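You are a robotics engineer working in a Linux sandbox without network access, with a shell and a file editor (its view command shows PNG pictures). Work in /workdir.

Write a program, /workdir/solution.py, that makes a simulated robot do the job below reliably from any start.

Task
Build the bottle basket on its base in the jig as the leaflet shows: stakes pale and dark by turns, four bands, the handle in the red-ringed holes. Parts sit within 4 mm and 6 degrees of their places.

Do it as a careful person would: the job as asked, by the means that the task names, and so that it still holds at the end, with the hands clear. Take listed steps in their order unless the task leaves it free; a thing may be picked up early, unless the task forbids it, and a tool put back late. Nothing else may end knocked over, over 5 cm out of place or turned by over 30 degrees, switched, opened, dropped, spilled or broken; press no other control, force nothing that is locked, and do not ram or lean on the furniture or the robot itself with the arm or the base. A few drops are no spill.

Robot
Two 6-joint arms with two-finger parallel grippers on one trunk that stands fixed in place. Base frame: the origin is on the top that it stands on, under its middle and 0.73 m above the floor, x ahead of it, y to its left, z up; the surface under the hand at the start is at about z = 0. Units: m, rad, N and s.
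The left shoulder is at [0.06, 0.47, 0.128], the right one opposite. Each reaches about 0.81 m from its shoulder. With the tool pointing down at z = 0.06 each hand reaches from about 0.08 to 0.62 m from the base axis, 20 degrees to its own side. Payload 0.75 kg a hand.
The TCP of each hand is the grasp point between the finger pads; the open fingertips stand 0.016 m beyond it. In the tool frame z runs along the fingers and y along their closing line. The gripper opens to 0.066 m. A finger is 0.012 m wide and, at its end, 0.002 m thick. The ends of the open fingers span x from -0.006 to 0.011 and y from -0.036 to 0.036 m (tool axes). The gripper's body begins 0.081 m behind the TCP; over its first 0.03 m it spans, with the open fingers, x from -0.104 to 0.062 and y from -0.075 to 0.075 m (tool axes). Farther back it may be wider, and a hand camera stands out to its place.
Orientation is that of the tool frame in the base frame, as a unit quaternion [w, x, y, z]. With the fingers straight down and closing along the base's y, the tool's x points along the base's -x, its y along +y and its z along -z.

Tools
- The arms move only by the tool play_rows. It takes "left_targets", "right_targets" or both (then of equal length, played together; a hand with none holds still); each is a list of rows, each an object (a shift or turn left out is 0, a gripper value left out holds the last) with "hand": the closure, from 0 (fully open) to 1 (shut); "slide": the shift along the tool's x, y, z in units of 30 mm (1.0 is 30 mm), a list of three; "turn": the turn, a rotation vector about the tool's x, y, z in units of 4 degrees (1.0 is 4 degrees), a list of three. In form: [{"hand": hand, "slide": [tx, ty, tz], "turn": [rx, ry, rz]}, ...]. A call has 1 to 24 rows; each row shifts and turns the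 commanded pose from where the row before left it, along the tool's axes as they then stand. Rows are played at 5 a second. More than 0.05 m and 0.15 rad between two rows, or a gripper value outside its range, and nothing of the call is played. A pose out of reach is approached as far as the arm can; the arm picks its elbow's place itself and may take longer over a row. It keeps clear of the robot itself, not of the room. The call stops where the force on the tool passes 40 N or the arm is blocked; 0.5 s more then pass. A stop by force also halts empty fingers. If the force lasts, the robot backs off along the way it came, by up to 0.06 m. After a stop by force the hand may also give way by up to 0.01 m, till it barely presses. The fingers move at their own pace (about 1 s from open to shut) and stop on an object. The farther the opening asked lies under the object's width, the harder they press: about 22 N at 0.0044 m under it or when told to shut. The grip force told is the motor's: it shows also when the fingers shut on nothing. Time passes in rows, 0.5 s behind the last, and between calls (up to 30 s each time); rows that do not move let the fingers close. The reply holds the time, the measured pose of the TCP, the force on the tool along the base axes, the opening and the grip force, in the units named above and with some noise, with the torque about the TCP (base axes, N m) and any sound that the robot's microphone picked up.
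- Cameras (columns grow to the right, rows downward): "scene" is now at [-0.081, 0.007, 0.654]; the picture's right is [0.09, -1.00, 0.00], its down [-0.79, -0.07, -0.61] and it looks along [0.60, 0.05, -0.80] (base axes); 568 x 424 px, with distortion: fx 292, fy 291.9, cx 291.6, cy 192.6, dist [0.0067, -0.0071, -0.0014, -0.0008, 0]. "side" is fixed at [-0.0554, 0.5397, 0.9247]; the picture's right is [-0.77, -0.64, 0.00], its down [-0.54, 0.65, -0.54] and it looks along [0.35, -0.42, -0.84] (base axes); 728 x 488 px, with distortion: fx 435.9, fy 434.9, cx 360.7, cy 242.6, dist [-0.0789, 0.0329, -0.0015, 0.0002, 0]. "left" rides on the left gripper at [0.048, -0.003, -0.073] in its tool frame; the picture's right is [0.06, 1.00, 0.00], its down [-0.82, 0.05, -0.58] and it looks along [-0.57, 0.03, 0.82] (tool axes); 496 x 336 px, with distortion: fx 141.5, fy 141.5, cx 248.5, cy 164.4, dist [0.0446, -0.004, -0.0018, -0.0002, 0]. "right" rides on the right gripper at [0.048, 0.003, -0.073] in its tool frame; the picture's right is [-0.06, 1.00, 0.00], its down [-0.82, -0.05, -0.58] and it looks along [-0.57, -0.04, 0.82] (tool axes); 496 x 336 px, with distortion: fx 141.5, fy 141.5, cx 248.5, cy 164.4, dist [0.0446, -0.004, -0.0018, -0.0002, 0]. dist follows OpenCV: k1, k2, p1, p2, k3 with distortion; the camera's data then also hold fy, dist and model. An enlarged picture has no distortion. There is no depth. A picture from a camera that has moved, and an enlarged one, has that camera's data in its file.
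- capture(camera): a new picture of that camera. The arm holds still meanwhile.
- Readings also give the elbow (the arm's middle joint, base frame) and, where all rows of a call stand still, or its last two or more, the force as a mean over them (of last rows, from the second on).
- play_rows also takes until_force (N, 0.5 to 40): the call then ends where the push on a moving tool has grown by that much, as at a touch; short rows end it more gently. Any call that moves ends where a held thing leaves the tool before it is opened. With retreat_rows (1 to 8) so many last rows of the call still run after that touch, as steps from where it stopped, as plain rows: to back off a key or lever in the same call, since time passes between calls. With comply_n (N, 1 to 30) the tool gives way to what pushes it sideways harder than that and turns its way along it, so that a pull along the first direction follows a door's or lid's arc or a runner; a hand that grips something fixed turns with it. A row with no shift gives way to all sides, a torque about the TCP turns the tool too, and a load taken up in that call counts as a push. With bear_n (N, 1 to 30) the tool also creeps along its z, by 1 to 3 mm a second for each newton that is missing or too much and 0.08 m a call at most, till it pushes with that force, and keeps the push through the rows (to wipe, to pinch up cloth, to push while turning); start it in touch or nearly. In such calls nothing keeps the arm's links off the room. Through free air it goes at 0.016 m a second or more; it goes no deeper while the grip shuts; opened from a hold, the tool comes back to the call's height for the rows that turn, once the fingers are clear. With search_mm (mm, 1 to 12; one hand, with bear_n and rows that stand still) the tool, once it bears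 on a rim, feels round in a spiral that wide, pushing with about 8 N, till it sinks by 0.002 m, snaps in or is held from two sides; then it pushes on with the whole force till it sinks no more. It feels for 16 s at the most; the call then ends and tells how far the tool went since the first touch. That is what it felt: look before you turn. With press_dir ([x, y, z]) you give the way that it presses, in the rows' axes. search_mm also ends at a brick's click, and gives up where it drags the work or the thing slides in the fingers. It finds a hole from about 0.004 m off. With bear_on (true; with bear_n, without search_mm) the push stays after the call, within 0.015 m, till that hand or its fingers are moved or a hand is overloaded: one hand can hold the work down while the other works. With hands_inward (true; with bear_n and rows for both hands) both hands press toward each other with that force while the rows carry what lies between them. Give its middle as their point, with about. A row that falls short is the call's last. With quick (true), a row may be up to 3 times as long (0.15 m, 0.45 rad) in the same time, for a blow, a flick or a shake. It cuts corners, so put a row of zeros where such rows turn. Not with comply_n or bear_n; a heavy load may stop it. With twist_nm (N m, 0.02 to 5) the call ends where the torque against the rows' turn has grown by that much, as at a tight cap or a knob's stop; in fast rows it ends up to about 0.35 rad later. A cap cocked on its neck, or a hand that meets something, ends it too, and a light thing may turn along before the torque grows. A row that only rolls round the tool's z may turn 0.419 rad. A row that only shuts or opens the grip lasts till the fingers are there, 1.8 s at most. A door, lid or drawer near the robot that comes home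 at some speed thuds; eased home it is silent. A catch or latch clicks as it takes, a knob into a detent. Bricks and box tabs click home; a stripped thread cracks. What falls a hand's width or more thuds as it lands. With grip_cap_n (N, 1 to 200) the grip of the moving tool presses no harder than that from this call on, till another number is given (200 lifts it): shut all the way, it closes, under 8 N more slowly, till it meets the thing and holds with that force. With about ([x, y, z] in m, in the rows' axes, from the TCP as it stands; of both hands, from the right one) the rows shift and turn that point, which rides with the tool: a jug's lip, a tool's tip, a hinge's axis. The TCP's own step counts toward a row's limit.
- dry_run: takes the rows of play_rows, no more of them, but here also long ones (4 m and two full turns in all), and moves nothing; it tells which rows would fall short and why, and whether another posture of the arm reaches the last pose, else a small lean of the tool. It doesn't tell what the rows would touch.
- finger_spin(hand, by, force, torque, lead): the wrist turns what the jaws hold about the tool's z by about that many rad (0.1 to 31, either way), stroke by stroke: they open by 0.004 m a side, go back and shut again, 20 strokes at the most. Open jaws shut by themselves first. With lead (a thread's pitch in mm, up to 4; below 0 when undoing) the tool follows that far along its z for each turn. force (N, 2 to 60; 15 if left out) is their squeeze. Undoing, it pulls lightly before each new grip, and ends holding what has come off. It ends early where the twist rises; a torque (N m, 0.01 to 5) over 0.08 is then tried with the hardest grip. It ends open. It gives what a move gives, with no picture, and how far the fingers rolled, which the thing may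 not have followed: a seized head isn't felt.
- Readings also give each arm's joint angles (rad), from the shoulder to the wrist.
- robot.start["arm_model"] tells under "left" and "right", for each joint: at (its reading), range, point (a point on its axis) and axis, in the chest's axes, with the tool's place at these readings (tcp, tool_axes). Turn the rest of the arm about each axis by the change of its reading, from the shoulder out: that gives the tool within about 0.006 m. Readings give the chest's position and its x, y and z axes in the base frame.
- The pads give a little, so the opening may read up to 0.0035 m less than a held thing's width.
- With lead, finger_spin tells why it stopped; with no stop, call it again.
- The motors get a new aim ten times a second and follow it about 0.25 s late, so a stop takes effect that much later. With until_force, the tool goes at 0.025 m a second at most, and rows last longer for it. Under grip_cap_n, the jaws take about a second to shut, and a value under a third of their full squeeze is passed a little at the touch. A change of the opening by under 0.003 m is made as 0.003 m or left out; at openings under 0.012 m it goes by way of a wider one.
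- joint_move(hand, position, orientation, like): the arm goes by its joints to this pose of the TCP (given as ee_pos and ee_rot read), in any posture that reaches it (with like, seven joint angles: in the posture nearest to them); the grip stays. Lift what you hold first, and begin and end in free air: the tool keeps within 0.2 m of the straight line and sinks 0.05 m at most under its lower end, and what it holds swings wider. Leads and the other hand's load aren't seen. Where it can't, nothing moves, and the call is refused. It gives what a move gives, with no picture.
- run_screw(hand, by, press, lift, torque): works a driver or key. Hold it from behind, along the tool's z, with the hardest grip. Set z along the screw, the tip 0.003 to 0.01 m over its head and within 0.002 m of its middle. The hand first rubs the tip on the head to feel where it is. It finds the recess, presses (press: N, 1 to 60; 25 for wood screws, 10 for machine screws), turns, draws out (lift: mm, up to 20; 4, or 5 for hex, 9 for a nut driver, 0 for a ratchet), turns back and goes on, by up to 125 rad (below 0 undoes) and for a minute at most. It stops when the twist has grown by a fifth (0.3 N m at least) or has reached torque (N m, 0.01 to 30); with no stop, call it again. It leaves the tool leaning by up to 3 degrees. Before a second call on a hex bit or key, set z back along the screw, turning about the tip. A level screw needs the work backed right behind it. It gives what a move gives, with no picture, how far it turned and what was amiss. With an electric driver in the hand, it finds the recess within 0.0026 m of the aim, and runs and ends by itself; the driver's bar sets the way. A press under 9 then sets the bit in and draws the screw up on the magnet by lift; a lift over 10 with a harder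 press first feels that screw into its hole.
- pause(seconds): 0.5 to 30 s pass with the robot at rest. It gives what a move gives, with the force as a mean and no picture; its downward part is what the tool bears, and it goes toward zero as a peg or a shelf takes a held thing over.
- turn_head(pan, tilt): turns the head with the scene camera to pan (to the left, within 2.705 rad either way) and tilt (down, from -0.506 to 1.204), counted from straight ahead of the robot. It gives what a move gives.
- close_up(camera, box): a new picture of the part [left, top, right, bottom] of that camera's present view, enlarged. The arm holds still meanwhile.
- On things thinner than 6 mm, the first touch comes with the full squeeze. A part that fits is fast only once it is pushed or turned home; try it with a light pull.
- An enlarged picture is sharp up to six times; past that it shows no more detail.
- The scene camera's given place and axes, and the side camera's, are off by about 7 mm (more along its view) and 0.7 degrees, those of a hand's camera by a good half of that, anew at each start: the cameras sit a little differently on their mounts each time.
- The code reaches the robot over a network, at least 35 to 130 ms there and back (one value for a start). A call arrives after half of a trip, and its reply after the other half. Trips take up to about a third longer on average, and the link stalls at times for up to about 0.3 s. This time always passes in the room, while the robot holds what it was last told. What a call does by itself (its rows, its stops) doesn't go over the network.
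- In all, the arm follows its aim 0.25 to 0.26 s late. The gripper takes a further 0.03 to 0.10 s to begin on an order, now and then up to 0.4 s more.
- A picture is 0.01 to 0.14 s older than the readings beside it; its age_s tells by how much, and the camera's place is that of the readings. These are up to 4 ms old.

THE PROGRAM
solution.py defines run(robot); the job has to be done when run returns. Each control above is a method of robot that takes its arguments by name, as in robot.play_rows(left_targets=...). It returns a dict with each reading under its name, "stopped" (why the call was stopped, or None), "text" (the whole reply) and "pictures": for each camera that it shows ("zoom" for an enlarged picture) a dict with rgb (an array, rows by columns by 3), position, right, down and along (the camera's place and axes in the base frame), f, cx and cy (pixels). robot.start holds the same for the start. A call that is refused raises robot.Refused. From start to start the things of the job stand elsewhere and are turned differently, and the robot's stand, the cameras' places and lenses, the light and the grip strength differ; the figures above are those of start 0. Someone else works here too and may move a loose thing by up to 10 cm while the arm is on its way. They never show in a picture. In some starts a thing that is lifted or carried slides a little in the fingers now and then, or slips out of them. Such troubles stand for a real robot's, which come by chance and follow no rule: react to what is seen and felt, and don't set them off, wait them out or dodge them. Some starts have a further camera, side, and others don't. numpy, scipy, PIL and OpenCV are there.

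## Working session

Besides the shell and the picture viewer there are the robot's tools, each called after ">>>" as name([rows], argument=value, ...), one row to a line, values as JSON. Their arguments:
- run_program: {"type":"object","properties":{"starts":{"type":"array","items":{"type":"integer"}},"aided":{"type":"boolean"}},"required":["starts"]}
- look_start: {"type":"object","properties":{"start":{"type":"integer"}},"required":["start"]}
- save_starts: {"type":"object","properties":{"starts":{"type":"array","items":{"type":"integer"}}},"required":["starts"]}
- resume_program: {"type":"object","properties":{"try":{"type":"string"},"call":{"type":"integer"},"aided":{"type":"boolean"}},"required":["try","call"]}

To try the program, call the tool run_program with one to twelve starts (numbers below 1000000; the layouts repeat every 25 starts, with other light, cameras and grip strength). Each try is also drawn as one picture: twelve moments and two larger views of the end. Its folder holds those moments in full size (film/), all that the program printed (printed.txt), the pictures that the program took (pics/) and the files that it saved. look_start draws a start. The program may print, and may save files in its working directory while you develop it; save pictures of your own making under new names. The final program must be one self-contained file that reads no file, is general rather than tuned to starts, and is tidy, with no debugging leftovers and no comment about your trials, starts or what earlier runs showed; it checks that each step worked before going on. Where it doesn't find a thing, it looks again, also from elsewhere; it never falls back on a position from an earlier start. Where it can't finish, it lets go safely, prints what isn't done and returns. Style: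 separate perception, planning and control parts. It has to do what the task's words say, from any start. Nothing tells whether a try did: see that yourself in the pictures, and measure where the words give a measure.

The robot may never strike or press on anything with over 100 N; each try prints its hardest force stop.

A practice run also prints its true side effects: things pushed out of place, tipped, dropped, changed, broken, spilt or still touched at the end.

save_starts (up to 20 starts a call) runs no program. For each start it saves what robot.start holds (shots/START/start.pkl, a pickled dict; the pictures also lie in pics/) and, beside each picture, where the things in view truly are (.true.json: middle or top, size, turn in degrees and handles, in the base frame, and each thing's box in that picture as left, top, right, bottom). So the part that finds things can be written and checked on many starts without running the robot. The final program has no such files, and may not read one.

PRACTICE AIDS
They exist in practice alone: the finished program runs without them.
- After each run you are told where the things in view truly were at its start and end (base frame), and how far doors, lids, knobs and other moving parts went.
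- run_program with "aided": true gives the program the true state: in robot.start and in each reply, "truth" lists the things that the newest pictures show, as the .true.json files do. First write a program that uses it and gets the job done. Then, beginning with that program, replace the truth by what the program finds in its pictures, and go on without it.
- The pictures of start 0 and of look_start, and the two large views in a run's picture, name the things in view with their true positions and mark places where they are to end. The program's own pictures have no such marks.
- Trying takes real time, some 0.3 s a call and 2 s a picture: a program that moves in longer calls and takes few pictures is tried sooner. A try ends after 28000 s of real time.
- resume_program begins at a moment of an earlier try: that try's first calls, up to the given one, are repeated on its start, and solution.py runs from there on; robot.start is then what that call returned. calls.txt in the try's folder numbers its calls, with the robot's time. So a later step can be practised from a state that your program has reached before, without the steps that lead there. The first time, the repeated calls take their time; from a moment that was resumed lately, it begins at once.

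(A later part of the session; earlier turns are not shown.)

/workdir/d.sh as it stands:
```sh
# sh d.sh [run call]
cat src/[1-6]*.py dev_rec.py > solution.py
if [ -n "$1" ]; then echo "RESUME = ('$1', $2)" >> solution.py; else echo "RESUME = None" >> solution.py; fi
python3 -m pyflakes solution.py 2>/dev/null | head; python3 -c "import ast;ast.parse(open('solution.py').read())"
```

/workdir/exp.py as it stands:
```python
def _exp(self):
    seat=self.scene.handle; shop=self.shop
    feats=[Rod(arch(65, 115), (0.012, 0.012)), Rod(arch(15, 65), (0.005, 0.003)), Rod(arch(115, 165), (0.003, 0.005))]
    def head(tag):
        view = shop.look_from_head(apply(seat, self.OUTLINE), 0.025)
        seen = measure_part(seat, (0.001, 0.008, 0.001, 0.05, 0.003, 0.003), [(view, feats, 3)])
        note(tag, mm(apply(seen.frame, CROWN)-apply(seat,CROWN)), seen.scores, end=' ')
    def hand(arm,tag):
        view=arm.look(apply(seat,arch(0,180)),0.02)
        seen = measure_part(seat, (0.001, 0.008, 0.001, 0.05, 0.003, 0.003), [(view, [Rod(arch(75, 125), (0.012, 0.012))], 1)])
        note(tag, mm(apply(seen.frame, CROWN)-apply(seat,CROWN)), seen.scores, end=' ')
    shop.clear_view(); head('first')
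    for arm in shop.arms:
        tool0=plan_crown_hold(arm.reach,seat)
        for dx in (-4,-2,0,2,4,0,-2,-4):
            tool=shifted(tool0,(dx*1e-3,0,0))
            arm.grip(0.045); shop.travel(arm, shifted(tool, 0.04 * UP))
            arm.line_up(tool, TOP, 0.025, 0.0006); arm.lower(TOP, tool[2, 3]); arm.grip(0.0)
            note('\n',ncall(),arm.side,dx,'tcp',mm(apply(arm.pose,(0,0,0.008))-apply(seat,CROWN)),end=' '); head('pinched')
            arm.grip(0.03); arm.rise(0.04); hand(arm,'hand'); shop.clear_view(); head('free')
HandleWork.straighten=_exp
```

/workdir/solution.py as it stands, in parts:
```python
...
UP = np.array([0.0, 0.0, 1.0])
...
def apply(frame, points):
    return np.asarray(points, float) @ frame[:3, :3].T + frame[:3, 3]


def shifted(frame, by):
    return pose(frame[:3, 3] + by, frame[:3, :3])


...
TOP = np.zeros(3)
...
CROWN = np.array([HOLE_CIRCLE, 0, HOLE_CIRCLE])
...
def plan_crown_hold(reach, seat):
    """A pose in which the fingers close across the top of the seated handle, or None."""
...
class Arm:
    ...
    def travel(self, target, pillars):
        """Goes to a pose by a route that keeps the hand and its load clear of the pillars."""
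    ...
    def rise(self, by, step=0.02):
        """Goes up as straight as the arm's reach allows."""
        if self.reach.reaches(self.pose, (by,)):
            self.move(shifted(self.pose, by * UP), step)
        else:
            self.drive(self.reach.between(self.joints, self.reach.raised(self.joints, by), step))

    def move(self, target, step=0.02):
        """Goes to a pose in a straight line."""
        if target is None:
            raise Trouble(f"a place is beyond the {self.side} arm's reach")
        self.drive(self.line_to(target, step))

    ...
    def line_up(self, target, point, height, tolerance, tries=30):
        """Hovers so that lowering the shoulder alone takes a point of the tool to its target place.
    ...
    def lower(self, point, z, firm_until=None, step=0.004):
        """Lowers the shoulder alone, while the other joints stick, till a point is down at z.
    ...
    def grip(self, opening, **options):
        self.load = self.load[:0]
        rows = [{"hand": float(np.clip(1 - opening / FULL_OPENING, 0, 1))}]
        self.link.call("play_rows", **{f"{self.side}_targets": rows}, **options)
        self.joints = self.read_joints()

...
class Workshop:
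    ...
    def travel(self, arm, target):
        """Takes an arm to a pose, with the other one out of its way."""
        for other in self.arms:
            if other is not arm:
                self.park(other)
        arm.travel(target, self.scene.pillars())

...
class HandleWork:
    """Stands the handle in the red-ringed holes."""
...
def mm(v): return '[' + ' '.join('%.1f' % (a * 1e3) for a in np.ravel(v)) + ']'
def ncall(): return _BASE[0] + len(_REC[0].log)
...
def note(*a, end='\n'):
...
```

View /workdir/v/a.png

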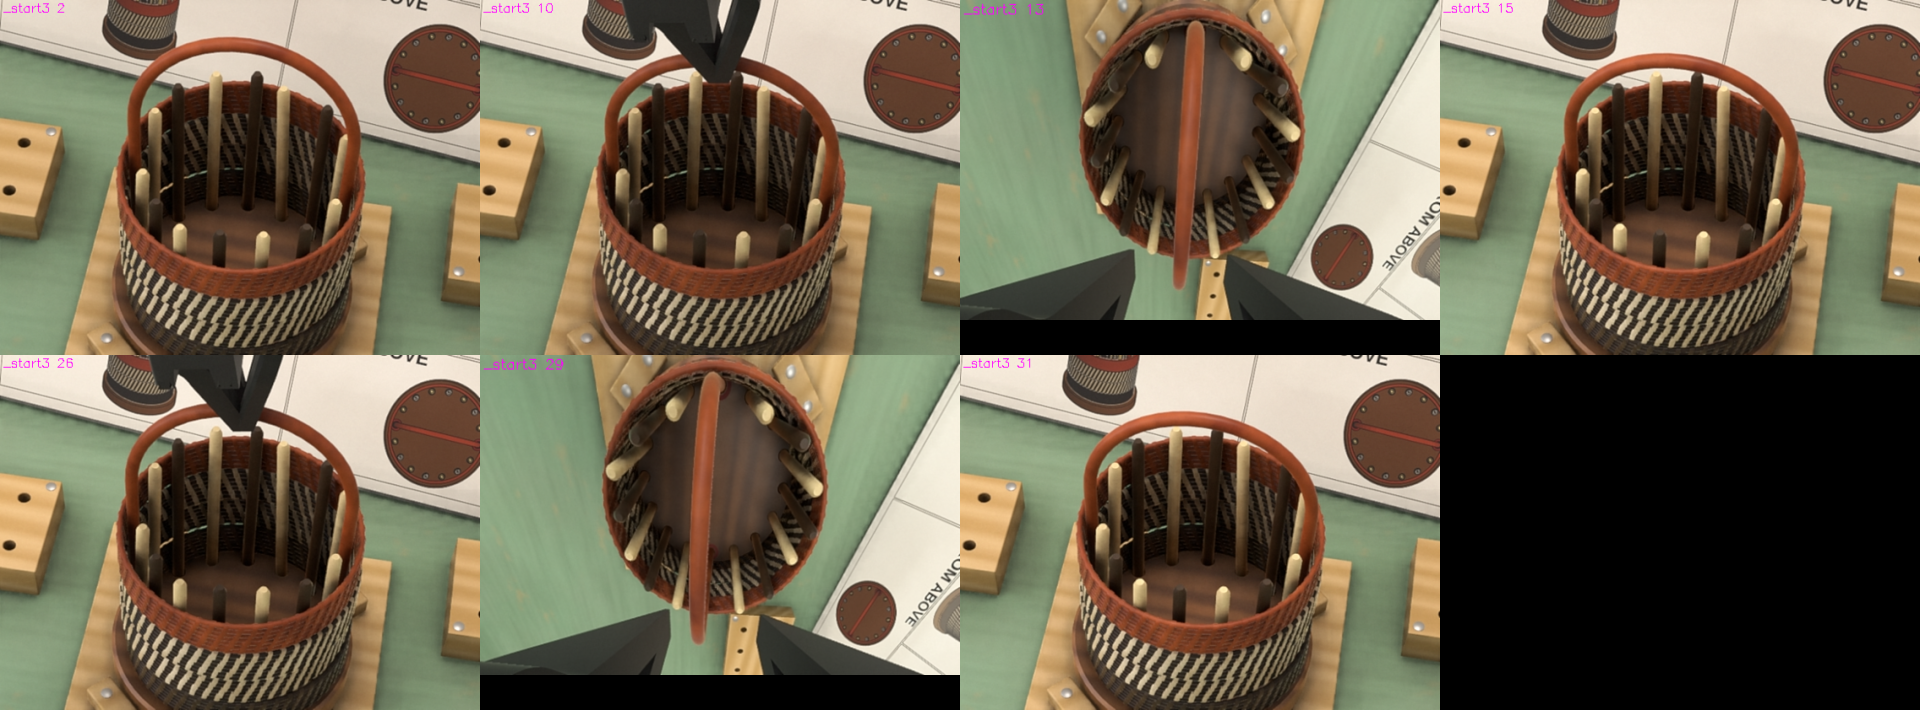

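```bash
cd /workdir && python3 - <<'E'
s=open('exp.py').read()
a=s.index("    for arm in shop.arms:")
s=s[:a]+'''    for arm in shop.arms:
        tool0=plan_crown_hold(arm.reach,seat)
        for k,gap in enumerate((0.009,0.009,0.009,0.009,0.0105,0.0105,0.0105,0.0105)):
            tool=shifted(tool0,((7e-3,-7e-3)[k%2],0,0))
            arm.grip(0.045); shop.travel(arm, shifted(tool, 0.04 * UP)); arm.move(tool,0.01); arm.grip(0.009); arm.grip(0.045); arm.rise(0.04); head('\\nset')
            tool=tool0
            arm.line_up(tool, TOP, 0.025, 0.0006); arm.lower(TOP, tool[2, 3]); arm.grip(gap)
            note(ncall(),arm.side,arm.opening*1e3,'tcp',mm(apply(arm.pose,(0,0,0.008))-apply(seat,CROWN)),end=' '); head('caged')
            arm.grip(0.03); arm.rise(0.04); head('free')
HandleWork.straighten=_exp
'''
s=s.replace("note(tag, mm(apply(seen.frame, CROWN)-apply(seat,CROWN)), seen.scores, end=' ')","note(tag, mm((apply(seen.frame, CROWN)-apply(seat,CROWN))[0]), end=' ')")
open('exp.py','w').write(s)
E
sh d.sh 018_start3 732; cat exp.py >> solution.py
```

```text
(no output)
```

>>> resume_program(try="018_start3", call=732, aided=true)

```text
start 3: the program ran to its end; ended at 1100 s after 329 calls; force stops 0; side effects: none; picture: runs/020_start3/film.png
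truly, at the start (base frame, m): pale stake middle [0.4, 0.311, 0.069], turned -90.0 degrees; pale stake middle [0.44, 0.311, 0.069], turned -90.0 degrees; pale stake middle [0.4, 0.277, 0.069], turned -90.0 degrees; pale stake middle [0.44, 0.277, 0.069], turned -90.0 degrees; pale stake middle [0.4, 0.243, 0.069], turned -90.0 degrees; pale stake middle [0.441, 0.242, 0.069], turned -90.0 degrees; pale stake middle [0.399, 0.208, 0.069], turned -90.0 degrees; pale stake middle [0.44, 0.209, 0.069], turned -90.0 degrees; dark stake middle [0.4, -0.091, 0.069], turned -90.0 degrees; dark stake middle [0.44, -0.091, 0.069], turned -90.0 degrees; dark stake middle [0.4, -0.125, 0.069], turned -90.0 degrees; dark stake middle [0.44, -0.125, 0.069], turned -90.0 degrees; dark stake middle [0.4, -0.159, 0.069], turned -90.0 degrees; dark stake middle [0.44, -0.159, 0.069], turned -90.0 degrees; black woven band middle [0.147, -0.041, 0.012], turned -74.0 degrees; striped woven band middle [0.242, 0.463, 0.012], turned 166.0 degrees
truly, at the end (base frame, m): pale stake middle [0.377, 0.005, 0.073], turned -91.0 degrees; pale stake middle [0.409, 0.081, 0.073], turned -128.0 degrees; pale stake middle [0.407, 0.04, 0.073], turned -68.0 degrees; pale stake middle [0.378, 0.111, 0.073], turned -127.0 degrees; pale stake middle [0.333, 0.006, 0.073], turned -80.0 degrees; pale stake middle [0.302, 0.082, 0.073], turned -95.0 degrees; pale stake middle [0.303, 0.038, 0.073], turned -120.0 degrees; pale stake middle [0.334, 0.11, 0.073], turned -112.0 degrees; dark stake middle [0.396, 0.018, 0.073], turned -81.0 degrees; dark stake middle [0.314, 0.018, 0.073], turned -77.0 degrees; dark stake middle [0.414, 0.059, 0.073], turned -78.0 degrees; dark stake middle [0.3,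 0.061, 0.073], turned -78.0 degrees; dark stake middle [0.397, 0.1, 0.073], turned -46.0 degrees; dark stake middle [0.315, 0.099, 0.073], turned -69.0 degrees; black woven band middle [0.356, 0.057, 0.038], turned -145.0 degrees; striped woven band middle [0.356, 0.057, 0.086], turned -125.0 degrees
The basket is built.

 calls 1061
```

```bash
cd /workdir && cat runs/020_start3/notes.txt
```

```text
first [7.3] 
set [8.8] 747 left 8.40 tcp [-0.1 0.5 -2.3] caged [0.3] free [8.7] 
set [-5.3] 768 left 9.80 tcp [1.0 -2.1 1.4] caged [0.9] free [3.9] 
set [8.8] 786 left 9.60 tcp [-0.4 1.2 -1.9] caged [0.4] free [-5.0] 
set [-7.7] 806 left 9.10 tcp [0.2 1.4 0.8] caged [0.3] free [0.5] 
set [8.9] 825 left 10.80 tcp [-0.8 -0.4 -1.9] caged [0.9] free [0.8] 
set [-5.5] 844 left 10.80 tcp [-1.4 1.1 -3.0] caged [1.5] free [-8.2] 
set [8.9] 868 left 10.80 tcp [-0.1 1.0 -2.7] caged [0.6] free [0.7] 
set [-5.4] 883 left 10.30 tcp [-0.3 -0.5 -2.3] caged [1.9] free [5.2] 
set [8.2] 903 right 9.60 tcp [0.1 0.5 -5.7] caged [0.0] free [-3.1] 
set [-8.6] 928 right 8.20 tcp [0.3 -0.4 -5.6] caged [1.9] free [4.9] 
set [6.1] 949 right 8.90 tcp [-1.6 -0.1 -4.4] caged [-0.1] free [6.4] 
set [-7.9] 971 right 9.10 tcp [3.1 1.0 -0.9] caged [5.4] free [4.9] 
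set [8.8] 997 right 10.10 tcp [-0.2 -1.2 -2.4] caged [1.0] free [-5.7] 
set [-5.8] 1014 right 10.10 tcp [0.3 -0.4 -2.9] caged [1.3] free [1.1] 
set [8.8] 1032 right 10.30 tcp [-3.6 1.2 -3.0] caged [-0.9] free [-5.6] 
set [-8.5] 1057 right 10.80 tcp [-0.0 1.5 -1.3] caged [-0.0] free [-0.6] 
```

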